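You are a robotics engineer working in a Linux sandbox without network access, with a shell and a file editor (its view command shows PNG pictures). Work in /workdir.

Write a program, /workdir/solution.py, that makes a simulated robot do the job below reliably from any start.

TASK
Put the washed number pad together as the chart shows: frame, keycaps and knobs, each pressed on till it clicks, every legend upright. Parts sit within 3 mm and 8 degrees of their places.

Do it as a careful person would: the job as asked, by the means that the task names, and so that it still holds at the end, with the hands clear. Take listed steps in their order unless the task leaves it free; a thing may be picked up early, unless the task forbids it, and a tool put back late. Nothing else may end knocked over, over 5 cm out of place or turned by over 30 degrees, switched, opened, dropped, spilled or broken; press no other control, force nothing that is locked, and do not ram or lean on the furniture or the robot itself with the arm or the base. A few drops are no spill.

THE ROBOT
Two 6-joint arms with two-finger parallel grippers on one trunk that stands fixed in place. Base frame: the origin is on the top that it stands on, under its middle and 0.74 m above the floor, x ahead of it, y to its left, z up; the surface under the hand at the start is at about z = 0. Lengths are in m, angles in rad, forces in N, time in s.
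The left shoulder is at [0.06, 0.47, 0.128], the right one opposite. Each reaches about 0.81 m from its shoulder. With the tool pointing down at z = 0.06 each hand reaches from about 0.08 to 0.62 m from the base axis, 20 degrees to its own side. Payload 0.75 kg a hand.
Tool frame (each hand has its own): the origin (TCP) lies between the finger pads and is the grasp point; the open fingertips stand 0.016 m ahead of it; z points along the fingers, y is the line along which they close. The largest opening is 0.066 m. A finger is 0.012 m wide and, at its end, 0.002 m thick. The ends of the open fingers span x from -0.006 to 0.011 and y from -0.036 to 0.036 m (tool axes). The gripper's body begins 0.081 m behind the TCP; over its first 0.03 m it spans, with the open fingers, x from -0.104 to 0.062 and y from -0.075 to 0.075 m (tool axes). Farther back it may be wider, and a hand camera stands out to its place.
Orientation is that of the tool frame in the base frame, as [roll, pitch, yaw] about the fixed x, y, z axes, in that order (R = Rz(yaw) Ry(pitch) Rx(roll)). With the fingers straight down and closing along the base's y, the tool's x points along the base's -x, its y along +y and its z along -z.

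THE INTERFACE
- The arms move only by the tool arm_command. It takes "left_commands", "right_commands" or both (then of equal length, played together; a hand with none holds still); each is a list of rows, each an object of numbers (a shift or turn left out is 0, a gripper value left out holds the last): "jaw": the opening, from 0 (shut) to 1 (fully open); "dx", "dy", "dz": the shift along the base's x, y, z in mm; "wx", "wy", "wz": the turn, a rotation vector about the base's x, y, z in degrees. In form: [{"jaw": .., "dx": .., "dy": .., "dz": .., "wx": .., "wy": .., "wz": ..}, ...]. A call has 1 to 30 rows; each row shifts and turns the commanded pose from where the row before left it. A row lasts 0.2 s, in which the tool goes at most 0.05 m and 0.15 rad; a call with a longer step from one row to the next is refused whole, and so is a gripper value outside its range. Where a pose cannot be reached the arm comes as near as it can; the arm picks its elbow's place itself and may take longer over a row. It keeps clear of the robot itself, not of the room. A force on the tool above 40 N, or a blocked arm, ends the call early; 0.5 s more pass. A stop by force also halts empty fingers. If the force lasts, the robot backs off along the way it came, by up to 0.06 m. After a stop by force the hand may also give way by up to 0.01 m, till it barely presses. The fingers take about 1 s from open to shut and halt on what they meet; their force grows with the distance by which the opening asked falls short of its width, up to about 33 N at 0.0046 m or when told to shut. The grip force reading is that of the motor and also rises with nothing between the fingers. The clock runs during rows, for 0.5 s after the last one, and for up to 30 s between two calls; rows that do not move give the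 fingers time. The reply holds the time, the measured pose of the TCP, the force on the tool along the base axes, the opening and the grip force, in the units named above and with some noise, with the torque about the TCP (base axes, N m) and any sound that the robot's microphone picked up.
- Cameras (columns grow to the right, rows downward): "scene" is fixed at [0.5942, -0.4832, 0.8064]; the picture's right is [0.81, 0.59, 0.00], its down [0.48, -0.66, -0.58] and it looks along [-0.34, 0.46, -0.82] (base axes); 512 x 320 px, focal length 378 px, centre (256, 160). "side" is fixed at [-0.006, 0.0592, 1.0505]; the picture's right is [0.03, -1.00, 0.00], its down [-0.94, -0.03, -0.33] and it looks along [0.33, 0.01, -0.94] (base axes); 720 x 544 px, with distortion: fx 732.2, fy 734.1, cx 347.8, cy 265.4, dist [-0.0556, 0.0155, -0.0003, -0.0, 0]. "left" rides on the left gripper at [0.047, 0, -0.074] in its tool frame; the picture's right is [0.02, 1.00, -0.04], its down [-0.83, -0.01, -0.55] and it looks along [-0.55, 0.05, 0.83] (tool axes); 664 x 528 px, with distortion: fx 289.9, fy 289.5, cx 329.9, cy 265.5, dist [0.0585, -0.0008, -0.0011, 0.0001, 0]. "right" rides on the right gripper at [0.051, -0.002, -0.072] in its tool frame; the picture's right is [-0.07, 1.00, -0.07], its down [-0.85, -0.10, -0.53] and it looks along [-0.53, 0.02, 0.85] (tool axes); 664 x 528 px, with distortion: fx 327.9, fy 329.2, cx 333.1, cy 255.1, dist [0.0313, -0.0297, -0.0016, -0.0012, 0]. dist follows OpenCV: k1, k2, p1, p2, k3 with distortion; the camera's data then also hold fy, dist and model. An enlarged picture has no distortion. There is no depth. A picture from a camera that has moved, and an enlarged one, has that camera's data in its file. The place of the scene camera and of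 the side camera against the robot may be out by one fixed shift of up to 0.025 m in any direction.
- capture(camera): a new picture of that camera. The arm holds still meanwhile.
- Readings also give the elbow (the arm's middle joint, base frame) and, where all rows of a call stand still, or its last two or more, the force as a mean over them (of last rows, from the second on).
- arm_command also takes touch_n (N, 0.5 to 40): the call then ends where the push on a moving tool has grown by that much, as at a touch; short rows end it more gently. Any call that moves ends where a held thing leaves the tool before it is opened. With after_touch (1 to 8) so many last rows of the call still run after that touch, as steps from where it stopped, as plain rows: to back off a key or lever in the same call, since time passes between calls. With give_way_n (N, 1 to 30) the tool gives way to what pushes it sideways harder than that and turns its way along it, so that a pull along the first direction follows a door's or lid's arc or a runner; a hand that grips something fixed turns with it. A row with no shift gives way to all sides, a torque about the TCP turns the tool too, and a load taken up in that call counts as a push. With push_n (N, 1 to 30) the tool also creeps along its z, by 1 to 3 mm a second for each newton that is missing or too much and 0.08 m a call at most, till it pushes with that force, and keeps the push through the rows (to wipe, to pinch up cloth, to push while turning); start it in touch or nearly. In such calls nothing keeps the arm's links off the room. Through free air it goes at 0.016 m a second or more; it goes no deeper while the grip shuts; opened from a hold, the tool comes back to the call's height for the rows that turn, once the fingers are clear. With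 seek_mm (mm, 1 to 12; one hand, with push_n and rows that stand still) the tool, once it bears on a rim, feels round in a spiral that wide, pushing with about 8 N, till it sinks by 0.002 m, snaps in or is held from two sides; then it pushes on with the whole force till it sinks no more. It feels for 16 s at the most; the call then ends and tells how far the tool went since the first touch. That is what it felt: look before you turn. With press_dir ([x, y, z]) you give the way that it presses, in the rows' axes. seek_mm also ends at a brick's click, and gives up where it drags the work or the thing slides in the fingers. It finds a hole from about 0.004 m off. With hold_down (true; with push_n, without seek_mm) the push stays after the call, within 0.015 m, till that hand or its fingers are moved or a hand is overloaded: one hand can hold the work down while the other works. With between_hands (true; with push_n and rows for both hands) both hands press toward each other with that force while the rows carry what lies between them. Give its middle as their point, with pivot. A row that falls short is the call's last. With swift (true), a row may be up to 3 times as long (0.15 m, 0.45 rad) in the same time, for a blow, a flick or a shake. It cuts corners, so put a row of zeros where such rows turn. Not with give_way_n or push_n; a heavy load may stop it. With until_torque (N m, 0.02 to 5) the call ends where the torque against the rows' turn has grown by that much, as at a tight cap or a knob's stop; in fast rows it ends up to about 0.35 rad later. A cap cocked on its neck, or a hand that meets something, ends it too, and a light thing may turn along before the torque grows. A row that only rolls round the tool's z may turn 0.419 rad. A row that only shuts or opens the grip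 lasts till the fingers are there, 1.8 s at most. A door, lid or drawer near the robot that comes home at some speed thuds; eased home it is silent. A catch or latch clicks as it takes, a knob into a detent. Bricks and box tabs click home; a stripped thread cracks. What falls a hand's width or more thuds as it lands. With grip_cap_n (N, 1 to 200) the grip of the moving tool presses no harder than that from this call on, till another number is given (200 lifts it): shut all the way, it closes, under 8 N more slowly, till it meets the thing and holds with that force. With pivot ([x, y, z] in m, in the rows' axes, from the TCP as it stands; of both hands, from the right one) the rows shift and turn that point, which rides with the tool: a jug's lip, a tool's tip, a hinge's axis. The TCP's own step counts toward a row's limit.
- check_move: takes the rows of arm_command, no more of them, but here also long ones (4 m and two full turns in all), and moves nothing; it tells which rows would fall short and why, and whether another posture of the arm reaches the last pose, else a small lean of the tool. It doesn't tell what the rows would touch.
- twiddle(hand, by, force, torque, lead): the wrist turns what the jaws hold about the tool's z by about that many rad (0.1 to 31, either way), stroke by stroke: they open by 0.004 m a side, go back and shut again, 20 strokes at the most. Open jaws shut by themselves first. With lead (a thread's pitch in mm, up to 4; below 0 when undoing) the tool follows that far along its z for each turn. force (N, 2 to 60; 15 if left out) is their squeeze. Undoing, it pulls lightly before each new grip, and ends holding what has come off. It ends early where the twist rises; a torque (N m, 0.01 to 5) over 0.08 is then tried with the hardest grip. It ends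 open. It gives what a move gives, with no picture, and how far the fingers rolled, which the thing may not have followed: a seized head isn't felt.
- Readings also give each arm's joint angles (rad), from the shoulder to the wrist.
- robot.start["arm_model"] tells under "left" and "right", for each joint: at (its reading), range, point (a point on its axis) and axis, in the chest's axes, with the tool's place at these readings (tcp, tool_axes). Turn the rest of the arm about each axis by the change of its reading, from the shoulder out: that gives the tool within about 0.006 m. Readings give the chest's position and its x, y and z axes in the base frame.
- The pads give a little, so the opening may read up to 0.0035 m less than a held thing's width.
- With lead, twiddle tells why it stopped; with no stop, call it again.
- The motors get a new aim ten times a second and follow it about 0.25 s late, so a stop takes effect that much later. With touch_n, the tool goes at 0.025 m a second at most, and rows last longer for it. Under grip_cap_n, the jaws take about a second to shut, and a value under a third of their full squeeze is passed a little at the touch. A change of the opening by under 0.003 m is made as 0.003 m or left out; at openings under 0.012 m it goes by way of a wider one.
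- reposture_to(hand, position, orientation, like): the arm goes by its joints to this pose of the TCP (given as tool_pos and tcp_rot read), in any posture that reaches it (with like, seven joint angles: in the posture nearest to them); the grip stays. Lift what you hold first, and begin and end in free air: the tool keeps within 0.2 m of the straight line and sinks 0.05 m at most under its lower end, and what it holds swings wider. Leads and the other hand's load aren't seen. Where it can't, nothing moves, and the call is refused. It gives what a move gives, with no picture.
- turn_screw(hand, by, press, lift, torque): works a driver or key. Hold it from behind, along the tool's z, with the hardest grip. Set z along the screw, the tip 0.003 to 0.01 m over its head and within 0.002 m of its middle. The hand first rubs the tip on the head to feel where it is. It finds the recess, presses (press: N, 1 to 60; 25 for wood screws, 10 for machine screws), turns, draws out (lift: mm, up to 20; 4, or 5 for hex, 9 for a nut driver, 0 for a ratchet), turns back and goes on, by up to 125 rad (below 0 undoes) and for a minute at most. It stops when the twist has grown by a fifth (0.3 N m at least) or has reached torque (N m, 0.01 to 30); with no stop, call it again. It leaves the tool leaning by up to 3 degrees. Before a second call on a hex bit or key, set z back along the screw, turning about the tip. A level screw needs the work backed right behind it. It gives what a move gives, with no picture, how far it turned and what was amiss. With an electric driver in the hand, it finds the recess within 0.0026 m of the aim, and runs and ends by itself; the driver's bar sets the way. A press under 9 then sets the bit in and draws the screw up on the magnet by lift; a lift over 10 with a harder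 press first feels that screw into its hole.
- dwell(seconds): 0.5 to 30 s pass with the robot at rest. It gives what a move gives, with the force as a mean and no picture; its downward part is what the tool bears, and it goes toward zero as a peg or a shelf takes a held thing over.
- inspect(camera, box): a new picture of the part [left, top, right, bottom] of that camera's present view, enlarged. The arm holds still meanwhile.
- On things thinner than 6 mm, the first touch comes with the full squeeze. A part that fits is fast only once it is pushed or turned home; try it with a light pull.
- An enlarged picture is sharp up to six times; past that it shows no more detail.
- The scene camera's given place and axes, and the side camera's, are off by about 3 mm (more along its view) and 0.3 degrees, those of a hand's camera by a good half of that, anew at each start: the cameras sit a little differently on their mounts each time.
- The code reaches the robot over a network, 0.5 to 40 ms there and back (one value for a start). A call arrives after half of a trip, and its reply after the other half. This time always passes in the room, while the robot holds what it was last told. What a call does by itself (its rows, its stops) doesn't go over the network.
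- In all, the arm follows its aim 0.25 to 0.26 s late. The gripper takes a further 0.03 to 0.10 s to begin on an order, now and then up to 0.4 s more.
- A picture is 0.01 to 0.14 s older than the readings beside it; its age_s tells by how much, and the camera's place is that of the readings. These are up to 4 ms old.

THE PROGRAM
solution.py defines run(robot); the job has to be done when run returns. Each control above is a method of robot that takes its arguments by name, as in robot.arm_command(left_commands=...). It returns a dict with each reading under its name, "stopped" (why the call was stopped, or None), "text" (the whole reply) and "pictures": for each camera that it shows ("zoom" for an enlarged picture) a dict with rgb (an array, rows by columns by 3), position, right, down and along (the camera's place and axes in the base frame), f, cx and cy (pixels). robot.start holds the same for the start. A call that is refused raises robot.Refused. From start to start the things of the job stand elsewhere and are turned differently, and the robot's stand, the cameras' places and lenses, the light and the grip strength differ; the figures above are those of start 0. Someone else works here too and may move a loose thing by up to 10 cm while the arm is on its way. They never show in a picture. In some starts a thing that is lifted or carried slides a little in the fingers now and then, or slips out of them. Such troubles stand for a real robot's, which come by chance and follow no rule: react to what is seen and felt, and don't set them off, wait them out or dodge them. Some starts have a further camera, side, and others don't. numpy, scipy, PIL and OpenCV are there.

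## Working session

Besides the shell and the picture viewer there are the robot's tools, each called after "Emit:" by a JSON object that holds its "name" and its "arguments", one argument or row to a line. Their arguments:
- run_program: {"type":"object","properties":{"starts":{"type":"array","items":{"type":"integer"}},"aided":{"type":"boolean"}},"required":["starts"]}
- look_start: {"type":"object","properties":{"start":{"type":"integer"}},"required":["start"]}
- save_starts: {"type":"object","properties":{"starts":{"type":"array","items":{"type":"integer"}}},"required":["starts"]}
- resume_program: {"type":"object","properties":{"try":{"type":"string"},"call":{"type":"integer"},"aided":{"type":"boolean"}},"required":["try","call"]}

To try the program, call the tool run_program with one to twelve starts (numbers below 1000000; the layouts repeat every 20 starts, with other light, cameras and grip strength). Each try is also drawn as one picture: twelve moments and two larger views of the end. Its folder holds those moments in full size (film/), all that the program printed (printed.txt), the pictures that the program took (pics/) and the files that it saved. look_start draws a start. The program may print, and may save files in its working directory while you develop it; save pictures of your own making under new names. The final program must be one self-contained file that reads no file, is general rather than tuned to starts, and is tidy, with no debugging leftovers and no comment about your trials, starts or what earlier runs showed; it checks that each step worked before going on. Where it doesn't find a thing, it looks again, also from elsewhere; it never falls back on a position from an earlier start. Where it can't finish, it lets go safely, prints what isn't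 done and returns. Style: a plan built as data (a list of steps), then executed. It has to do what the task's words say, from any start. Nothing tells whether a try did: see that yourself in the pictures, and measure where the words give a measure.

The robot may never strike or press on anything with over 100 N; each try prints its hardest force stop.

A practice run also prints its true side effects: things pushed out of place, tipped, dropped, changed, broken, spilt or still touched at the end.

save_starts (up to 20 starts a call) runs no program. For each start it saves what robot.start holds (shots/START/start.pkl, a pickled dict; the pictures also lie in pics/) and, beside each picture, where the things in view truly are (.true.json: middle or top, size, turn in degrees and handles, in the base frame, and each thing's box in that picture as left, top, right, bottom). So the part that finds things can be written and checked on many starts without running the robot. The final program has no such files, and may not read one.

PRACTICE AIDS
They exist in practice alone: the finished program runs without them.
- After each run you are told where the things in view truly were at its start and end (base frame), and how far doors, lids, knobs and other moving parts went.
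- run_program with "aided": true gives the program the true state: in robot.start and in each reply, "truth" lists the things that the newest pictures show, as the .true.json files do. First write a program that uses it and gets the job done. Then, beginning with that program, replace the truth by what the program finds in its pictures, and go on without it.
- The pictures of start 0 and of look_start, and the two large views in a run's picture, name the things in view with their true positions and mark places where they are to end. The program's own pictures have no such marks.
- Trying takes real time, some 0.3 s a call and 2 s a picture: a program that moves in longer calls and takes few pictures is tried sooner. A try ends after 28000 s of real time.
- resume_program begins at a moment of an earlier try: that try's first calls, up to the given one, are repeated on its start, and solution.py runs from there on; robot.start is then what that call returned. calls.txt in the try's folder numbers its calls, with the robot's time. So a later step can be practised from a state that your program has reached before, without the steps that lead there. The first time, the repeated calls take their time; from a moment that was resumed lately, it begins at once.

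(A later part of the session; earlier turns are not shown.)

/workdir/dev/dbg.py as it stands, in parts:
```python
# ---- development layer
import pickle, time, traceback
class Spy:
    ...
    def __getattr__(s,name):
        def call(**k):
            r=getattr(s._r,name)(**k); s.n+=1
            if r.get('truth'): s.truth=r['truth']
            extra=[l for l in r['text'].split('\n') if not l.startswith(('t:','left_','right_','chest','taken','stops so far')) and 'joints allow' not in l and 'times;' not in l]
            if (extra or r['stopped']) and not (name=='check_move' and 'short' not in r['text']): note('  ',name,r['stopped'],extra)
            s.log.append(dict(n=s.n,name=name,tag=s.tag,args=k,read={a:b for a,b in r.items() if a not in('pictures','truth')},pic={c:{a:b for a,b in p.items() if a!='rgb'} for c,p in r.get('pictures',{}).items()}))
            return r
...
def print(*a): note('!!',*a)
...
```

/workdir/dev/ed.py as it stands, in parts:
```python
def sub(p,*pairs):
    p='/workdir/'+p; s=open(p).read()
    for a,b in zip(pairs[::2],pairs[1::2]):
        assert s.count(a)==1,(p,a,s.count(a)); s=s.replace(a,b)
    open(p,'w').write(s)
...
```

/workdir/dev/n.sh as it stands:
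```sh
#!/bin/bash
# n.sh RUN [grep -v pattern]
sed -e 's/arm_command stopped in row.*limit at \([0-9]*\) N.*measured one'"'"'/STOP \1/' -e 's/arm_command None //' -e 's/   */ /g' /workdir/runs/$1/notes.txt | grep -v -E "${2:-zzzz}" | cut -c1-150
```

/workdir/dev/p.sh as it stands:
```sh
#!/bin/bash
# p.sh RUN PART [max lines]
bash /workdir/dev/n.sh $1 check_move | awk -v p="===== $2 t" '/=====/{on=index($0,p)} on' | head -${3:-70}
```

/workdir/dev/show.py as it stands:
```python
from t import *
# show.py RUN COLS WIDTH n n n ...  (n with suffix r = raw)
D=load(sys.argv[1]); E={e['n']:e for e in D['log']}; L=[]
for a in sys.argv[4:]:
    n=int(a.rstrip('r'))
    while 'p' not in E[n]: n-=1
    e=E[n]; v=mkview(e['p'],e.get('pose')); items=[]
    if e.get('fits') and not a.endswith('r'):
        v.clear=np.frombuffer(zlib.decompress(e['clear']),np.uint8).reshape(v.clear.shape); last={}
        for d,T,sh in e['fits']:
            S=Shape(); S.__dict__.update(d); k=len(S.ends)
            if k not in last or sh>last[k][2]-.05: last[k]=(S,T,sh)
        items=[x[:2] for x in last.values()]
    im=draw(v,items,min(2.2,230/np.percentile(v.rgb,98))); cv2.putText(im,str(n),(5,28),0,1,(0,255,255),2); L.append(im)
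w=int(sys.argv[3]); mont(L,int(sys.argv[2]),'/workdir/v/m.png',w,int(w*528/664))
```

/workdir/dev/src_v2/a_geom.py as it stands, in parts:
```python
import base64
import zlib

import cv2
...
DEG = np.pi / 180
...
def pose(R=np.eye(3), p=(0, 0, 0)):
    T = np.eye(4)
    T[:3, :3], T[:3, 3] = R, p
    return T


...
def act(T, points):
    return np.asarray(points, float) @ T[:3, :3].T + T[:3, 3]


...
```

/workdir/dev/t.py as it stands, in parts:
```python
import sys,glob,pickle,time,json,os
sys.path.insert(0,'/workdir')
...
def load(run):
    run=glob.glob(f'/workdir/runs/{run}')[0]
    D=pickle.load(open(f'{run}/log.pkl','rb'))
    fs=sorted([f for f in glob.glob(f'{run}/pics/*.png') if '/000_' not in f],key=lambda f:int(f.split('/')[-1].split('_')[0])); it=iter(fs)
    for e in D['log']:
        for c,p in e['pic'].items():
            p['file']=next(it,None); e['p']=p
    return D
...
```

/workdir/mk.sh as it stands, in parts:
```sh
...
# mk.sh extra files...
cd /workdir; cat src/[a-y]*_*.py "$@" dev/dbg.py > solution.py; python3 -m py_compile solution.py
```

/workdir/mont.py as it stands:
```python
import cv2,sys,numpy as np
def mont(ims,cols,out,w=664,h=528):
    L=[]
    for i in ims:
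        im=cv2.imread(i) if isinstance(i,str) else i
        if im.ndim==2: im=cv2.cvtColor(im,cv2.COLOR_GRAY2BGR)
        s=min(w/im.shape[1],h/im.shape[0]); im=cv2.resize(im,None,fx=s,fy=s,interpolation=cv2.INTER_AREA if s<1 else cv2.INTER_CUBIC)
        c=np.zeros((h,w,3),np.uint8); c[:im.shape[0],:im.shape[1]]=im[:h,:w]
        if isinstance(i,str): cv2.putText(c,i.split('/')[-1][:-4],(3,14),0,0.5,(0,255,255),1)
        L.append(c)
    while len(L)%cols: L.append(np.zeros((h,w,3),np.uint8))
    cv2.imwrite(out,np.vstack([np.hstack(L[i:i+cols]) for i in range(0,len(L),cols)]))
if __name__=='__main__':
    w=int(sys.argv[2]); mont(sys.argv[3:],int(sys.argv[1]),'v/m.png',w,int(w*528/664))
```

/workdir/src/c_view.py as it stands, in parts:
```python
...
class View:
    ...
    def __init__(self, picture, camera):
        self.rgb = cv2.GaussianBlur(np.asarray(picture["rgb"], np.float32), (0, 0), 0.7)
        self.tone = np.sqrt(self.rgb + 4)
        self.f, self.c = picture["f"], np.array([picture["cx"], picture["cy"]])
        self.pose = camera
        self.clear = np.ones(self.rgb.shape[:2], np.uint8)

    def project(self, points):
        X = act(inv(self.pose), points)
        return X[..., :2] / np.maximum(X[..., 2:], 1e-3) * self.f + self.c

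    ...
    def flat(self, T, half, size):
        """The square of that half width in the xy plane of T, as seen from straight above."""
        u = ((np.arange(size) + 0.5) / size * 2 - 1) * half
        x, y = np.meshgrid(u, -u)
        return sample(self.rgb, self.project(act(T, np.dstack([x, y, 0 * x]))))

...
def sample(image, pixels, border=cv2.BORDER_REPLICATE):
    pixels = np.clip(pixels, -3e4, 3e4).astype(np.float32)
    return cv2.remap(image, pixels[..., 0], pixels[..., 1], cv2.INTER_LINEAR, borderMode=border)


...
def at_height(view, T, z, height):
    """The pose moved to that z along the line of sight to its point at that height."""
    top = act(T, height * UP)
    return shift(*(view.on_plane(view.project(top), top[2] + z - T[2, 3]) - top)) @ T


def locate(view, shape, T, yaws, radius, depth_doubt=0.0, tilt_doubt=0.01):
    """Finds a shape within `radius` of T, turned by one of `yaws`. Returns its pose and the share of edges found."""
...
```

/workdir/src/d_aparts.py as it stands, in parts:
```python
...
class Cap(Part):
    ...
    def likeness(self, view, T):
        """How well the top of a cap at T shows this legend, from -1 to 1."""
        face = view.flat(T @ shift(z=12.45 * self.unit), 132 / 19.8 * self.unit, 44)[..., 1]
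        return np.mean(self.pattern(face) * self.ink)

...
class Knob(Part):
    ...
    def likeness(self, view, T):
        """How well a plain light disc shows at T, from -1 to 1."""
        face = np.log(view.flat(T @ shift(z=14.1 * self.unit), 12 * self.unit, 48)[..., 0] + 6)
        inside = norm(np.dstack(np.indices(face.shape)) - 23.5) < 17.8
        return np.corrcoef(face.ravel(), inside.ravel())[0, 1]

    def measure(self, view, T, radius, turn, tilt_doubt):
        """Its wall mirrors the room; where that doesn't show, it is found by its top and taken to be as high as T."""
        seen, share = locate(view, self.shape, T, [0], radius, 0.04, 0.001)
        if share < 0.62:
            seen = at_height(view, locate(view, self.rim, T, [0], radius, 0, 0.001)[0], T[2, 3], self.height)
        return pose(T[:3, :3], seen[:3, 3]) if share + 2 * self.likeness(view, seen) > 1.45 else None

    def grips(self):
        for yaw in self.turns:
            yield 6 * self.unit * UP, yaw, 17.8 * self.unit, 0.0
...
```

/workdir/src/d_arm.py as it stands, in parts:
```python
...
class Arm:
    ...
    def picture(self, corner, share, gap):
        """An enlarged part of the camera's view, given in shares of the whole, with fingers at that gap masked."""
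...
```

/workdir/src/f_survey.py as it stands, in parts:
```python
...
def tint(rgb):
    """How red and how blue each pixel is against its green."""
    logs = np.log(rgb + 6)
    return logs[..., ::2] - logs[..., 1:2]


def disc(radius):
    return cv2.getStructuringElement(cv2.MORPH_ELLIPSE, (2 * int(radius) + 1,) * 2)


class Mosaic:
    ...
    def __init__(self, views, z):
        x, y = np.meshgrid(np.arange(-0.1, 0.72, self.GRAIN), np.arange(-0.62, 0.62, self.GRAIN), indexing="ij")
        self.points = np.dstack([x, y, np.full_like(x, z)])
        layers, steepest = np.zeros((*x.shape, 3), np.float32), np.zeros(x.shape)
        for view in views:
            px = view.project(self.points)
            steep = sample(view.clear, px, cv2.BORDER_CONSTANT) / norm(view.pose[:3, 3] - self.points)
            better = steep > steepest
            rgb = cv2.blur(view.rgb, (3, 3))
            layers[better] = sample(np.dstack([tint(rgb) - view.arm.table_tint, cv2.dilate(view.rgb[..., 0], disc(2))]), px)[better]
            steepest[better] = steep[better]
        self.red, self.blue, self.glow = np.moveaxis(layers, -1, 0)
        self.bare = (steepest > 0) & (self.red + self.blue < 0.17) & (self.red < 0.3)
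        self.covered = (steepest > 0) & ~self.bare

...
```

```bash
cd /workdir/dev && cat ed.py && cp -r ../src src_v3 && python3 - <<'E'
from ed import *
sub('src/a_geom.py','import base64\nimport zlib\n','import base64\nfrom functools import cached_property\n')
sub('src/c_view.py','''        self.rgb = cv2.GaussianBlur(np.asarray(picture["rgb"], np.float32), (0, 0), 0.7)
        self.tone = np.sqrt(self.rgb + 4)
        self.f, self.c = picture["f"], np.array([picture["cx"], picture["cy"]])
        self.pose = camera
        self.clear = np.ones(self.rgb.shape[:2], np.uint8)
''','''        self.raw, self.pose = np.asarray(picture["rgb"]), camera
        self.f, self.c = picture["f"], np.array([picture["cx"], picture["cy"]])
        self.clear = np.ones(self.raw.shape[:2], np.uint8)

    @property
    def rgb(self):
        return cv2.GaussianBlur(self.raw.astype(np.float32), (0, 0), 0.7)

    @cached_property
    def tone(self):
        return np.sqrt(self.rgb + 4)
''','return sample(self.rgb, self.project(act(T, np.dstack([x, y, 0 * x]))))','return sample(self.tone, self.project(act(T, np.dstack([x, y, 0 * x])))) ** 2 - 4')
sub('src/f_survey.py','''            rgb = cv2.blur(view.rgb, (3, 3))
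            layers[better] = sample(np.dstack([tint(rgb) - view.arm.table_tint, cv2.dilate(view.rgb[..., 0], disc(2))]), px)[better]
''','''            rgb = view.rgb
            own = np.dstack([tint(cv2.blur(rgb, (3, 3))) - view.arm.table_tint, cv2.dilate(rgb[..., 0], disc(2))])
            layers[better] = sample(own, px)[better]
''')
sub('src/d_aparts.py','''        if share < 0.62:
            seen = at_height(view, locate(view, self.rim, T, [0], radius, 0, 0.001)[0], T[2, 3], self.height)
        return pose(T[:3, :3], seen[:3, 3]) if share + 2 * self.likeness(view, seen) > 1.45 else None
''','''        if share < 0.62:
            seen = at_height(view, locate(view, self.rim, T, [0], radius, 0, 0.001)[0], T[2, 3], self.height)
            if share + 2 * self.likeness(view, seen) < 1.45:
                return None
        return pose(T[:3, :3], seen[:3, 3])
''')
sub('dev/t.py','import sys,glob','import zlib,sys,glob')
sub('dev/dbg.py','import pickle, time','import zlib, pickle, time')
E
cat k1.py; cat h9.py; for s in 2 6; do python3 s1.py 016_start$s | cut -c1-150; done
```

```text
def sub(p,*pairs):
    p='/workdir/'+p; s=open(p).read()
    for a,b in zip(pairs[::2],pairs[1::2]):
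        assert s.count(a)==1,(p,a,s.count(a)); s=s.replace(a,b)
    open(p,'w').write(s)
def between(p,a,b,new):
    p='/workdir/'+p; s=open(p).read(); i=s.index(a); j=s.index(b,i) if b else len(s); open(p,'w').write(s[:i]+new+s[j:])
from t import *
import re
for run in sys.argv[1:]:
    D=load(run); u=[e['unit'] for e in D['log'] if 'unit' in e][0]; K=Knob('left knob',u)
    for e in D['log']:
        if e.get('fits') and 'knob' in str(e['tag']) and len(e['fits'][-1][0]['ends']) in (96,32):
            v=mkview(e['p'],e['pose']); v.clear=np.frombuffer(zlib.decompress(e['clear']),np.uint8).reshape(v.clear.shape)
            T=max(e['fits'],key=lambda f:f[2])[1]
            a,sa=locate(v,K.shape,T,[0],.008,.04,.001); b,sb=locate(v,K.rim,T,[0],.008,0.04,.001)
            print(run,e['n'],(a[:3,3]/MM).round(1),'%.2f %.2f'%(sa,K.likeness(v,a)),((b-a)[:3,3]/MM).round(1),'%.2f %.2f'%(sb,K.likeness(v,b)))
from h4 import *
data=pickle.load(open('caps.pkl','rb')); caps={}; R=[]; rng=np.random.default_rng(0)
for d in data:
    if d['kind']=='hand' or (d['key'] not in '/x-+08' and rng.random()<.6): continue
    C=caps.setdefault((d['key'],d['u']),Cap(d['key'],d['u'])); v=getview(d); T=level(d['T'])
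    k=rng.choice((0,2) if any(C.stretch) else (0,1,2,3))
    P=C.measure(v,shift(*rng.uniform(-.003,.003,3))@turned(T,k*np.pi/2+rng.uniform(-.1,.1)),.01,10,.01)
    if P is None: print(d['run'],d['n'],d['key'],'None',d['share']); continue
    x=six(inv(T)@P) if 0 else np.r_[(P-T)[:3,3]/MM,yaw_of(inv(T)@P)/DEG]; s=v.agreement(C.shape,P); R.append(np.r_[x,s,C.likeness(v,P)])
    if s<.55 or abs(x).max()>3.5: print(d['run'],d['n'],d['key'],d['kind'],'%.2f'%s,x.round(1))
print(np.percentile(R,[2,50,98],axis=0))
016_start2
frame  n 51 l0 pad 0.7 0.3 -0.1 inh 0.3 gap 7.7 -0.3 P2 14 -1.6  
Num    n 32 r0 pad 0.4 -0.0 -0.1 inh -2.1 gap 13.6 0.4 P1 [-0.8 -0.1  
/      n 48 l0 pad 2.1 0.9 -1.4 inh 1.5 gap 14.0 0.3 P2 14 0.3  
x      n 31 r0 pad -0.0 1.0 -0.7 inh 1.6 gap 14.3 -0.4 P1 19 -2.8  
7      n 30 r0 pad -0.3 0.6 0.0 inh 0.3 gap 13.6 -0.7 P1 14 -1.5  
8      n 38 l0 pad -17.9 -2.4 1.7 inh 1.8 gap 14.0 1.0 P1 19 -0.8  
9      n 28 l0 pad -0.6 -0.3 -0.3 inh 1.2 gap 13.6 -0.3 P1 9 -0.2  
4      n 49 r0 pad -1.2 0.9 -0.1 inh 0.6 gap 13.6 0.4 P2 19 -1.3  
5      n 27 r0 pad -2.7 0.5 0.1 inh 1.0 gap 13.6 0.0 P1 9 -0.4  
6      n 27 l10 pad -1.2 -0.4 -1.4 inh 1.1 gap 13.6 0.7 P1 4 -0.6  
1      n 45 l18 pad -0.9 0.4 -0.2 inh 1.2 gap 13.6 0.4 P2 19 -2.5  
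2      n 31 r0 pad -2.7 -1.0 -0.8 inh 1.1 gap 13.6 0.0 P1 14 -1.7  
3      n 30 l0 pad -0.1 0.2 -0.4 inh -0.1 gap 13.6 0.0 P1 14 -1.0  
0      n 31 r0 pad 0.0 -0.2 0.0 inh 0.3 gap 31.5 0.3 P1 19 -0.6  
Del    n 44 l10 pad -1.4 0.1 -1.3 inh 1.5 gap 13.6 0.7 P2 4 -0.2  
-      n 30 r0 pad -1.1 -1.8 0.1 inh 0.6 gap 13.6 -0.3 P1 4 -0.7  
+      n 28 r18 pad 0.5 1.8 0.5 inh -0.3 gap 31.1 0.4 P1 14 -1.1  
Enter  n104 l0 l0 pad -1.9 -0.9 -1.5 inh 1.5 gap 14.0 0.7 P1 24 -0.2   Enter isn't where it was
left k n 40 l0 pad 0.9 -1.5 0.1 inh -1.6 gap 15.4 0.3 P2 14 -2.5  
right  n 45 r0 pad -1.8 -0.2 -0.2 inh 1.9 gap 15.4 0.3 P2 19 -2.6  
016_start6
frame  n 49 l0 pad -0.1 0.0 0.2 inh -0.4 gap 8.4 0.4 P2 19 -1.5  
Num    n 31 l0 pad 0.4 -0.8 -0.1 inh 0.1 gap 14.7 -0.4 P1 9 -0.7  
/      n 30 l0 pad -0.2 0.7 0.0 inh 1.0 gap 15.0 -0.4 P1 14 -0.9  
x      n126 r10 r10 r-10 pad 1.7 -0.9 -1.7 inh 5.6 1.3 gap 14.7 -0.4 15.0 0.7 P2 9 -2.6   x isn't where it was| x is turned otherwise than it seemed
7      n 36 l0 pad -0.5 0.5 -0.5 inh 0.1 gap 14.7 -0.3 P1 14 -1.5  
8      n 31 l0 pad 0.3 1.1 -0.3 inh 1.7 gap 14.7 -0.4 P1 14 0.3  
9      n 32 r0 pad -1.0 0.4 0.0 inh 0.4 gap 14.7 0.3 P1 9 -2.1  
4      n 32 l0 pad 0.9 -0.3 0.1 inh -0.1 gap 14.3 -0.3 P1 19 -1.4  
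5      n 47 l0 pad -0.2 0.6 0.0 inh 0.5 gap 14.7 -0.4 P2 9 0.3 STOPSTOP 
6      n 57 r0 pad -1.6 1.2 -0.4 inh 1.0 gap 14.3 -0.3 P2 14 -2.0  
1      n 34 l0 pad 0.4 -0.4 0.1 inh 0.7 gap 14.7 -0.4 P1 19 -0.9  
2      n 28 l0 pad -1.2 -0.7 -0.3 inh 1.3 gap 15.0 0.0 P1 14 -3.1  
3      n 35 r0 pad -0.9 0.3 -0.3 inh 0.9 gap 14.3 -0.3 P1 4 -0.8  
0      n 29 l0 pad 0.5 -0.5 0.0 inh 0.4 gap 33.9 -0.3 P1 9 -0.8  
Del    n 35 r0 pad -2.0 0.6 -0.5 inh 0.5 gap 14.7 0.0 P1 24 -3.2  
-      n 78 r0 pad -0.7 -0.3 0.1 inh 1.2 gap 15.0 -0.3 P3 19 -2.5 STOPSTOP 
+      n 31 r0 pad 0.2 0.4 0.1 inh 0.5 gap 33.9 0.0 P1 9 -1.0  
Enter  n 31 r0 pad -1.7 1.0 -0.4 inh 0.0 gap 14.7 0.0 P1 19 -1.5  
left k n 53 l10 pad -0.3 -1.4 -0.2 inh -2.8 gap 16.4 0.3 P2 14 -2.2  
right  n 44 r-10 pad 1.3 0.5 -0.4 inh 3.9 gap 16.8 0.3 P2 14 -2.7  
```

```bash
cd /workdir/dev && bash p.sh 016_start2 8; bash p.sh 016_start2 4 | tail -n +5;  bash p.sh 016_start2 Del | tail -n +5; bash p.sh 016_start6 5 | tail -n +5
```

```text
[308] ===== 8 t 60.59
[308] choose left at [182.3 -66.5 -6.3] pt [0.0 0.0 6.5] lean 0 cost 0.00 1.07 None
[313] see True [-0.3 -2.4 1.4 0.0 0.2 -0.9] share 0.80
[316] settle [0.5 4.8 -6.3] -> [-0.4 -0.1 -0.4] [0.1 -0.0 0.3] 1
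[317] gap 0.00 14.00
[322] see True [-0.1 -0.8 1.8 -0.2 0.0 -0.0] share 0.78
[323] pad True [-0.4 -1.5 0.1 -0.5 -0.1 0.0] share 0.95
[325] see True [-0.0 -0.0 0.0 -0.0 0.1 0.1] share 0.86
[326] pad True [0.5 0.3 0.5 -0.0 -0.1 -0.1] share 0.98
[328] settle [0.0 -0.2 -5.1] -> [-0.1 0.2 0.4] [-0.3 -0.2 0.1] 2
[330] bear 4 [0.3 -0.2 1.2] F [10.7 -0.6 14.7]
[331] bear 9 [0.2 -0.2 1.1] F [12.8 -0.1 20.8]
[332] bear 14 [0.1 -0.2 1.1] F [4.6 -0.4 20.5]
[333] ['heard: snap']
[333] bear 19 [-0.1 -0.3 -0.8] F [7.9 0.7 22.1]
[334] pressed [-0.0 -0.2 -0.9] F [-5.3 -0.2 -1.3] drift [-0.0 0.1 0.0 -0.0 -0.1 0.0]
[335] settle [0.0 0.0 2.6] -> [0.0 -0.1 0.9] [-0.2 -0.1 -0.1] 1
[336] gap 17.50 18.50
[339] pad False [0.0 0.0 0.0 0.0 0.0 0.0] share 0.57
[342] pad True [-20.8 -0.4 -3.0 0.3 0.4 1.9] share 0.89
[345] pad True [2.8 -0.8 3.0 0.0 0.1 -0.1] share 0.92
[346] see True [0.2 0.1 -0.3 -0.2 -0.1 -0.1] share 0.76
[346] on_seat True [0.2 0.1 6.4 -0.2 -0.1 -0.1]
[382] gap 0.00 13.60
[387] see True [0.1 0.1 0.6 0.0 -0.2 -0.1] share 0.86
[388] pad True [0.7 1.5 -0.4 0.5 -0.2 0.1] share 0.93
[390] see True [0.4 0.0 0.9 0.0 -0.3 -0.2] share 0.70
[391] pad True [0.8 -0.5 1.2 -0.2 -0.0 -0.0] share 0.89
[395] settle [-1.4 -0.5 -2.7] -> [-0.6 0.3 0.2] [1.1 0.2 0.3] 4
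[397] bear 4 [0.0 1.8 2.3] F [-2.5 -0.4 8.8]
[398] bear 9 [-0.2 1.8 2.2] F [-7.8 -0.9 10.7]
[399] pressed [-1.5 2.4 2.4] F [-9.8 -0.7 -4.1] drift [0.2 -0.2 -0.3 0.1 0.4 -0.1]
[404] see True [-0.4 -0.1 -0.9 -0.0 0.1 0.3] share 0.85
[405] pad True [-0.9 0.9 -1.1 0.2 0.1 -0.1] share 0.92
[407] see True [0.2 0.0 0.4 0.1 -0.1 -0.2] share 0.79
[408] pad True [0.2 -0.2 0.5 -0.1 -0.0 0.3] share 0.90
[410] settle [1.1 2.7 0.7] -> [0.1 -0.0 0.6] [0.6 0.0 0.9] 2
[412] bear 4 [0.4 -0.1 -0.2] F [4.7 0.5 11.3]
[413] bear 9 [0.3 0.0 -0.3] F [-19.6 -1.2 9.4]
[414] bear 14 [0.5 0.0 -0.4] F [10.3 0.3 21.7]
[415] ['heard: snap']
[415] bear 19 [0.6 -0.1 -1.3] F [5.2 -0.7 22.6]
[416] pressed [0.4 -0.1 2.2] F [-27.5 -0.3 -6.5] drift [0.0 0.4 -0.7 0.1 0.4 -0.2]
[418] settle [0.0 0.0 2.6] -> [-0.4 -1.1 0.5] [0.0 0.1 0.3] 2
[419] gap 17.10 17.50
[422] pad True [-2.0 -0.8 -1.3 0.2 -0.0 -0.4] share 0.92
[423] see True [-0.1 -0.2 -0.6 -0.2 -0.2 0.6] share 0.85
[423] on_seat True [-0.1 -0.2 6.0 -0.2 -0.2 0.6]
[635] gap 0.00 13.60
[640] see True [0.0 -0.9 1.5 0.1 -0.0 0.6] share 0.62
[641] pad True [0.1 0.2 0.5 0.3 -0.6 0.0] share 0.94
[643] see True [0.1 -0.1 -0.7 -0.1 -0.0 -0.0] share 0.71
[644] pad True [-0.1 -0.0 0.1 -0.2 0.0 0.1] share 0.96
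[645] settle [-1.3 -1.1 -2.8] -> [0.3 -0.2 0.2] [-1.0 0.3 0.2] 1
[647] bear 4 [-0.1 0.2 1.7] F [7.7 -1.6 17.6]
[648] bear 9 [-0.2 0.3 1.5] F [8.2 -0.5 20.6]
[649] pressed [-0.3 0.4 1.5] F [14.7 0.2 4.5] drift [-0.1 -0.2 0.4 -0.1 -0.5 0.0]
[654] see True [-0.0 0.1 0.4 0.2 0.0 -0.2] share 0.67
[655] pad True [-0.3 -0.1 -0.1 0.1 -0.0 -0.5] share 0.91
[657] see True [0.0 -0.0 -0.1 0.1 0.0 -0.0] share 0.64
[658] pad True [0.2 0.0 0.0 -0.1 0.0 0.0] share 0.93
[660] settle [-0.8 2.1 -7.0] -> [0.0 -0.5 0.2] [0.1 0.4 -0.3] 2
[662] ['heard: snap']
[662] bear 4 [-0.0 0.2 -0.2] F [-6.9 0.5 7.4]
[663] pressed [-0.0 0.2 -0.2] F [1.5 0.9 -4.3] drift [-0.0 0.1 -0.1 -0.0 0.2 -0.1]
[664] settle [0.0 0.0 2.6] -> [-0.0 0.1 -0.7] [-0.4 -0.2 -0.0] 1
[665] gap 17.10 17.80
[668] pad True [-1.3 -0.0 -0.1 0.1 -0.0 -0.9] share 0.92
[669] see True [0.1 -0.0 -0.3 -0.0 -0.1 0.2] share 0.72
[669] on_seat True [0.1 -0.0 6.4 -0.0 -0.1 0.2]
[486] ['head pan, tilt: [0.091, 1.038]']
[487] ['head pan, tilt: [0.091, 1.038]']
[487] settle [0.1 -0.7 -0.4] -> [0.1 -0.7 -0.4] [0.1 0.1 -0.5] 0
[488] ['head pan, tilt: [0.091, 1.038]']
[488] gap 0.00 14.70
[489] ['head pan, tilt: [0.091, 1.038]']
[490] ['head pan, tilt: [0.091, 1.038]']
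[492] ['head pan, tilt: [0.091, 1.038]']
[493] see True [-0.4 -0.1 0.5 -0.0 -0.2 0.1] share 0.63
[494] pad True [-0.1 0.2 0.3 -0.1 -0.1 -0.1] share 0.92
[495] ['head pan, tilt: [0.091, 1.038]']
[496] see True [-0.5 -0.2 -1.2 0.0 0.1 -0.5] share 0.73
[497] pad True [0.4 0.3 1.0 0.0 -0.1 0.1] share 0.91
[498] ['head pan, tilt: [0.091, 1.038]']
[499] ['head pan, tilt: [0.091, 1.038]']
[500] ['head pan, tilt: [0.091, 1.038]']
[500] settle [0.1 -2.3 -2.8] -> [0.0 0.5 -0.7] [-0.7 -0.5 0.7] 3
[501] ['head pan, tilt: [0.091, 1.038]']
[502] ['head pan, tilt: [0.091, 1.038]']
[502] bear 4 [0.6 -0.6 0.7] F [15.4 0.3 17.1]
[503] ['head pan, tilt: [0.091, 1.038]']
[503] bear 9 [0.7 -0.6 0.8] F [13.0 1.3 20.8]
[504] ['head pan, tilt: [0.091, 1.038]']
[504] bear 14 [0.7 -0.6 0.8] F [13.3 0.0 22.0]
[505] ['head pan, tilt: [0.091, 1.038]']
[505] bear 19 [0.7 -0.6 0.8] F [-2.9 0.1 23.6]
[506] STOP 40]
[506] pressed [0.7 -0.6 0.7] F [-1.0 0.3 2.6] drift [-0.1 0.1 0.1 0.1 -0.1 -0.2]
[507] ['head pan, tilt: [0.091, 1.038]']
[508] ['head pan, tilt: [0.091, 1.038]']
[509] ['head pan, tilt: [0.091, 1.038]']
[509] settle [0.0 0.0 2.9] -> [0.5 0.5 -0.6] [-0.1 -0.0 -0.0] 3
[510] ['head pan, tilt: [0.091, 1.038]']
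[510] gap 18.20 17.80
[511] ['head pan, tilt: [0.091, 1.038]']
[512] ['head pan, tilt: [0.091, 1.038]']
[513] ['head pan, tilt: [0.091, 1.038]']
[514] reposture_to None ['head pan, tilt: [0.091, 1.038]']
[515] pad True [-0.7 -0.3 -0.8 0.0 0.0 -0.0] share 0.95
[516] see True [-0.2 -0.3 -0.3 -0.3 -0.1 0.8] share 0.78
[516] on_seat True [-0.2 -0.3 7.4 -0.3 -0.1 0.8]
[518] ['head pan, tilt: [0.091, 1.038]']
[519] pad True [0.4 -0.0 -0.0 0.1 -0.0 -0.1] share 0.89
[520] ['head pan, tilt: [0.091, 1.038]']
[521] ['head pan, tilt: [0.091, 1.038]']
[521] settle [-0.2 -0.0 -3.4] -> [-0.2 -0.3 0.4] [-0.5 -0.3 -0.0] 1
[522] ['head pan, tilt: [0.091, 1.038]']
[523] ['head pan, tilt: [0.091, 1.038]']
[523] bear 4 [0.7 0.1 1.1] F [-16.6 -0.1 5.9]
[524] ['head pan, tilt: [0.091, 1.038]', 'heard: snap']
[524] bear 9 [0.6 -0.0 0.3] F [10.8 -0.1 15.3]
[525] ['head pan, tilt: [0.091, 1.038]']
[525] pressed [0.6 -0.0 0.1] F [17.5 1.2 6.4] drift [0.1 0.0 0.1 -0.2 -0.1 -0.0]
[526] ['head pan, tilt: [0.091, 1.038]']
[527] ['head pan, tilt: [0.091, 1.038]']
[528] pad True [-0.2 0.4 -0.5 -0.1 0.0 0.1] share 0.89
[529] see True [-0.1 -0.1 -0.4 -0.4 -0.1 0.2] share 0.77
[529] on_seat True [-0.1 -0.1 6.3 -0.4 -0.1 0.2]
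```

```bash
cd /workdir/dev && python3 d1.py 016_start2 left 326 341 | cut -c1-150; python3 - <<'E'
from t import *
D=load('016_start2')
for e in D['log']:
    if 332<=e['n']<=341 and 'left_tool_pos' in e['read']: print(e['n'],e['name'],np.round(np.array(e['read'].get('left_tool_pos',[0,0,0]))*1000,1),np.round(np.array(e['read'].get('left_tcp_rot',[0,0,0]))/DEG,2),e['read'].get('left_wrist_force'),e['read'].get('left_finger_gap'),e['read'].get('left_gripper_force'))
E
python3 show.py 016_start2 2 660 325 326 339 345
```

```text
 327  5 [48 59] dq [ -0.05   0.61  -0.16   0.06   0.09] lag [ -0.10  -0.25  -0.81  -0.17   0.07  -0.15] Fz -2 z 46
 328  5 [48 59] dq [  0.04   0.06   0.07  -0.05  -0.38] lag [  0.11  -0.42   0.01  -0.11  -0.33   0.03] Fz 5 z 45
 329  5 [48 59] dq [ -0.05  -0.01   0.68   0.04  -0.98] lag [  0.15  -0.42   0.35  -0.11  -0.70  -0.13] Fz 7 z 42
 330  5 [48 59] dq [  0.00  -0.07   0.15   0.01  -0.16] lag [  0.05   0.27   0.37  -0.10  -0.45   0.18] Fz 15 z 42
 331  5 [48 60] dq [ -0.00  -0.13   0.25   0.02  -0.28] lag [  0.06   0.92   0.52  -0.16  -0.28   0.20] Fz 21 z 42
 332  5 [48 60] dq [ -0.00  -0.03   0.05   0.00  -0.02] lag [  0.06   1.51   0.78  -0.14  -0.23   0.21] Fz 20 z 42
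 333  5 [48 60] dq [  0.00   0.22  -0.01  -0.02  -0.05] lag [  0.06   1.88   1.07  -0.10  -0.16   0.31] Fz 22 z 40
 334  2 [48 60] dq [  0.02  -0.07   0.15  -0.03  -0.20] lag [ -0.02  -1.30  -0.58  -0.03   0.14   0.07] Fz -1 z 40
 335  5 [48 60] dq [ -0.00   0.02  -0.37   0.01   0.56] lag [  0.11  -1.31  -0.97  -0.04   0.33   0.33] Fz -1 z 42
 336  4 [48 59] dq [ -0.03  -0.01  -0.12   0.07   0.22] lag [  0.15  -1.30  -0.84  -0.11   0.11   0.38] Fz -1 z 42
 337  6 [48 58] dq [  0.05   0.00  -1.06  -0.12   2.15] lag [  0.06  -3.40  -1.02  -0.08   0.09   0.30] Fz -14 z 48
 338  7 [47 56] dq [  0.07  -1.34  -1.84  -0.15   2.63] lag [ -0.03  -3.69  -0.75   0.10  -0.14   0.06] Fz -6 z 69
 341 12 [21 57] dq [ -1.48 -25.81   0.12   0.20  12.78] lag [ -0.04  -2.51  -0.55  -0.12   0.08   0.50] Fz -8 z 282
332 arm_command [300.5  19.3  41.8] [178.59   0.8  169.31] [1.8, -4.2, 20.5] 0.014 30.2
333 arm_command [300.4  19.4  39.9] [178.48   0.69 169.42] [4.3, -6.7, 22.1] 0.0136 30.2
334 arm_command [300.5  19.4  39.8] [178.59   0.74 169.48] [-2.6, 4.6, -1.3] 0.014 30.0
335 arm_command [300.5  19.5  41.5] [178.42   0.63 169.6 ] [0.3, -0.4, -0.7] 0.014 30.6
336 arm_command [300.4  19.6  42.2] [178.3    0.63 169.6 ] [-1.3, 2.8, -0.6] 0.0185 1.2
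337 arm_command [299.5  21.6  47.6] [177.5   -0.11 169.71] [-3.9, 6.4, -14.5] 0.0178 0.0
338 arm_command [300.3  20.5  68.9] [178.02   0.11 169.71] [0.5, -3.1, -6.3] 0.0329 0.1
341 arm_command [259.5  75.6 282.4] [178.36  11.4  115.62] [-0.3, 1.8, -8.1] 0.0329 0.1
```

View /workdir/v/m.png

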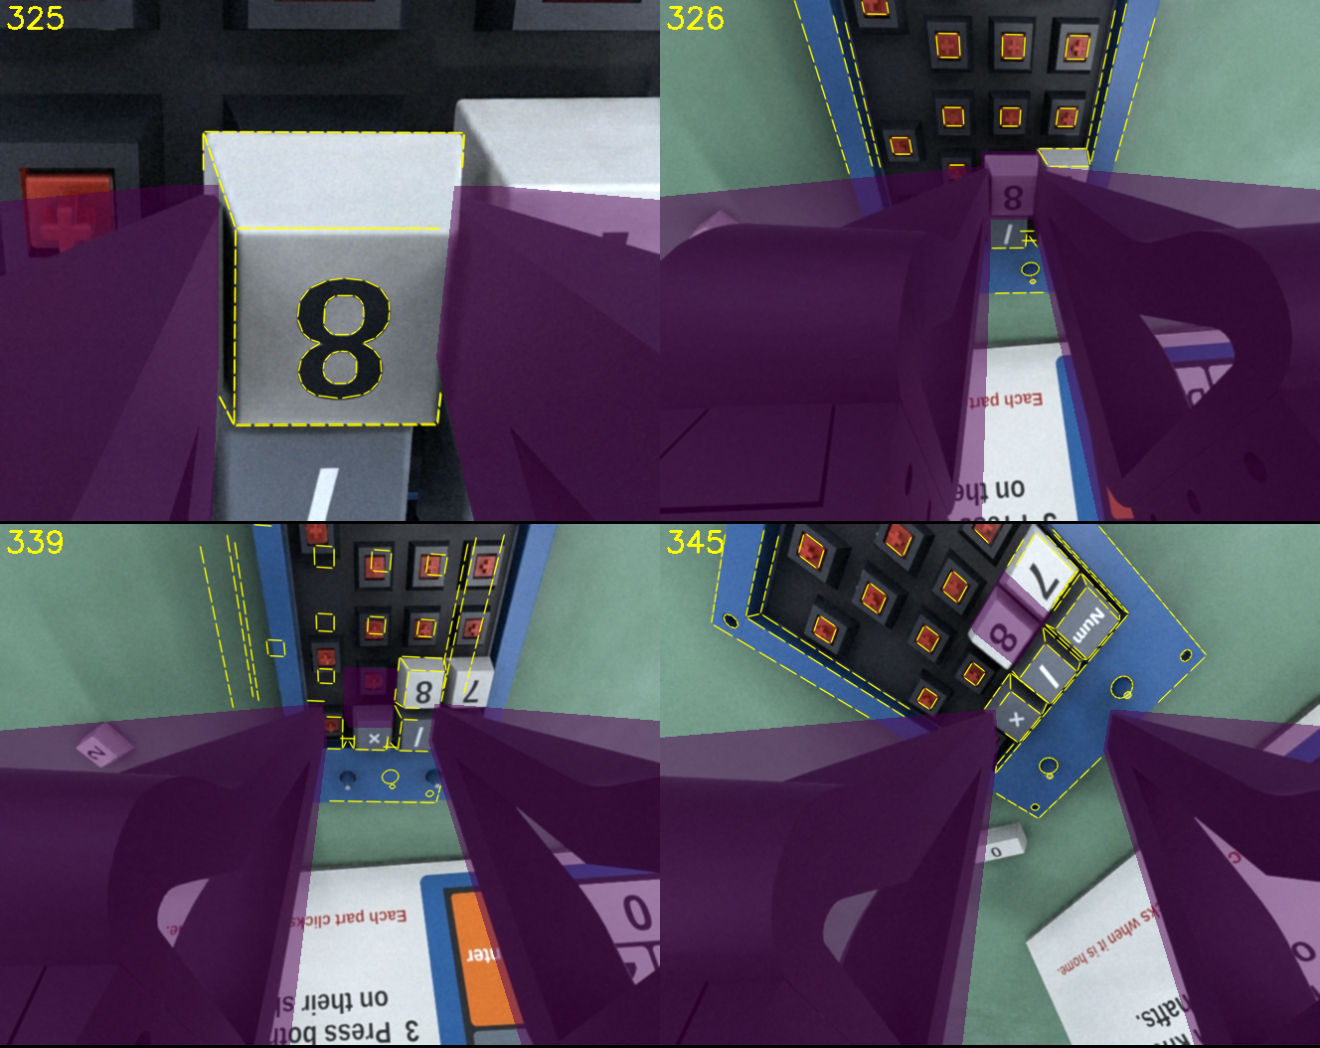

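```bash
cd /workdir/dev && sed -i "s/'chest','taken','stops so far'/'chest','taken','stops so far','head pan'/" dbg.py && sed -i 's/grep -v -E "${2:-zzzz}"/grep -v -E "${2:-zzzz}|\\[.head pan[^h]*$"/' n.sh && cat h7.py s3.py s4.py h1.py
```

```text
from h4 import *
data=pickle.load(open('caps.pkl','rb')); LE=np.array([0, 10, -10, 18, -18, 26, -26, 35, -35, 45, -45]); caps={}; prev=None; R=[]; t0=time.time()
for d in data:
    if d['kind']!='hand': continue
    C=caps.setdefault((d['key'],d['u']),Cap(d['key'],d['u'])); v=getview(d)
    G=inv(d['T'])@d['tool']; g=min((hold(pt+abs(np.sin(l*DEG))*.004*UP,yaw,l*DEG) for pt,yaw,_,_ in C.grips() for l in LE),key=lambda g:norm(rotvec((inv(g)@G)[:3,:3])))
    P=C.measure(v,d['tool']@inv(g),.006,8,float(sys.argv[1]))
    if P is None: print(d['run'],d['n'],d['key'],'None',desc(d,d['T'])); continue
    s=v.agreement(C.shape,P); x=desc(d,P); pair=prev and prev[0]==(d['run'],d['key']); R.append(np.r_[x-prev[1],s] if pair else np.full(6,np.nan))
    if s<.4 or pair and abs(x-prev[1])[:3].max()>.9: print(d['run'],d['n'],d['key'],'%.2f'%s,x,prev[1] if pair else '')
    prev=((d['run'],d['key']),x)
print(np.nanpercentile(abs(np.array(R)),[5,50,90],axis=0),time.time()-t0)
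from d1 import *
import re
for run in sys.argv[1:]:
    T=table(run); R_={r['n']:r for a in T for r in T[a]}; D=load(run); E={e['n']:e for e in D['log']}
    L=open(f'/workdir/runs/{run}/notes.txt').read().split('\n')
    done=[]
    for i,l in enumerate(L):
        if '  gap' in l and 'gap 0.00' not in l:
            n=int(l[1:l.index(']')]); r=R_[n]; arm=r['arm']; ax=rz(r['q'][0]); key=r['tag']
            if key not in KEYS: continue
            k=max(m for m in range(n) if m in E and E[m].get('fits'))
            if n-k>22 or not E[k-1].get('fits'): continue
            cap=E[k-1]['fits'][-1][1]; G=inv(cap)@E[k-1]['tool']; tipc=act(G,TIP)/MM; axis=int(abs(G[1,1])>.7)
            c=np.array(KEYS[key]); nb=set()
            for o in done:
                if o==key: continue
                d=np.array(KEYS[o])-c; ext=1+np.array(KEYS[o])%1+c%1
                if abs(abs(d[axis])-ext[axis])<.01 and abs(d[1-axis])<ext[1-axis]: nb.add(int(np.sign(d[axis])))
            done.append(key)
            tip=lambda k:act(arm.fk(R_[k]['q']),TIP)@ax/MM
            pr=[m for m in L[i-2:i] if 'pressed' in m]
            print('%4d %-5s'%(n,key),'axis','xy'[axis],'nb',len(nb),'tip',tipc.round(1),'roll %.1f'%(G[2,1]/DEG),'up %.1f'%(tip(n+1)-tip(n))[2],'Fz %.0f'%R_[n+1]['F'][2],pr[0].split('F')[0].split('pressed')[1])
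from d1 import *
import re
for run in sys.argv[1:]:
    T=table(run); R_={r['n']:r for a in T for r in T[a]}; D=load(run); E={e['n']:e for e in D['log']}
    L=open(f'/workdir/runs/{run}/notes.txt').read().split('\n'); tab=[e['table'] for e in D['log'] if 'table' in e][0]
    for i,l in enumerate(L):
        if 'gap 0.00' in l:
            n=int(l[1:l.index(']')]); r=R_[n]; arm=r['arm']; key=r['tag']
            if key not in KEYS: continue
            k=max(m for m in range(n) if m in E and E[m].get('fits')); j=min(m for m in E if m>n and E[m].get('fits'))
            off=arm.ik(E[k]['tool'])-E[k]['q']; cap=E[k]['fits'][-1][1]
            tip=lambda m:act(inv(cap)@arm.fk(R_[m]['q']+off),TIP)/MM
            got=act(inv(E[j]['fits'][-1][1])@E[j]['tool'],TIP)/MM
            print('%4d %-5s'%(n,key),arm.name[0],'r%3d'%(norm((r['p']-arm.shoulder)[:2])/MM),'capz %5.1f'%((cap[2,3]-tab)/MM),'before',tip(n-1).round(1),'closed',tip(n).round(1),'inhand',got.round(1))
from t import *
import re
def inhand(run):
    D=load(run); u=[e['unit'] for e in D['log'] if 'unit' in e][0]; out=[]
    for e in D['log']:
        if e.get('fits') and e['tag'] in KEYS:
            C=Cap(e['tag'],u)
            if len(e['fits'][-1][0]['ends'])!=len(C.shape.ends): continue
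            T=e['fits'][-1][1]
            if act(inv(T)@e['tool'],TIP)[2]>.015: continue
            v=mkview(e['p'],e['pose']); v.clear=np.frombuffer(zlib.decompress(e['clear']),np.uint8).reshape(v.clear.shape)
            yield e,C,v,T
def score(v,S,T):
    cut=v.pieces(S,T,18); px=v.project(act(T,cut)); at,n,st=v.edges_near(px,4); L=norm(px[:,1]-px[:,0])
    r=((px.mean(1)-at)*n).sum(1); return (L*np.exp(-r**2/2/1.2**2)*np.minimum(st/.4,1)).sum()/L.sum()
def desc(e,T):
    G=inv(e['tool'])@T; return np.r_[(G[:3,3]-TIP)/MM,G[0,2]/DEG,G[1,2]/DEG].round(1)
if __name__=='__main__':
  for run in sys.argv[1:]:
    for e,C,v,T in inhand(run):
        res=[]
        for d in (.96,1,1.04):
            for p in (-8,0,8):
                top=act(T,C.height*UP); R=rot(e['tool'][:3,1]*p*DEG)
                T0=farther(v,pose(R@T[:3,:3],top),d)@shift(z=-C.height)
                P,sh=fit([v],C.shape,T0,np.array([.005]*3+[.1]*3),(10,6,4,3))
                res.append((score(v,C.shape,P),P))
        s,P=max(res,key=lambda r:r[0])
        print(e['n'],'%-5s'%e['tag'],desc(e,T),'%.2f %.2f'%(score(v,C.shape,T),C.likeness(v,T)),'|',desc(e,P),'%.2f %.2f'%(s,C.likeness(v,P)),'mid %.2f'%res[4][0])
```

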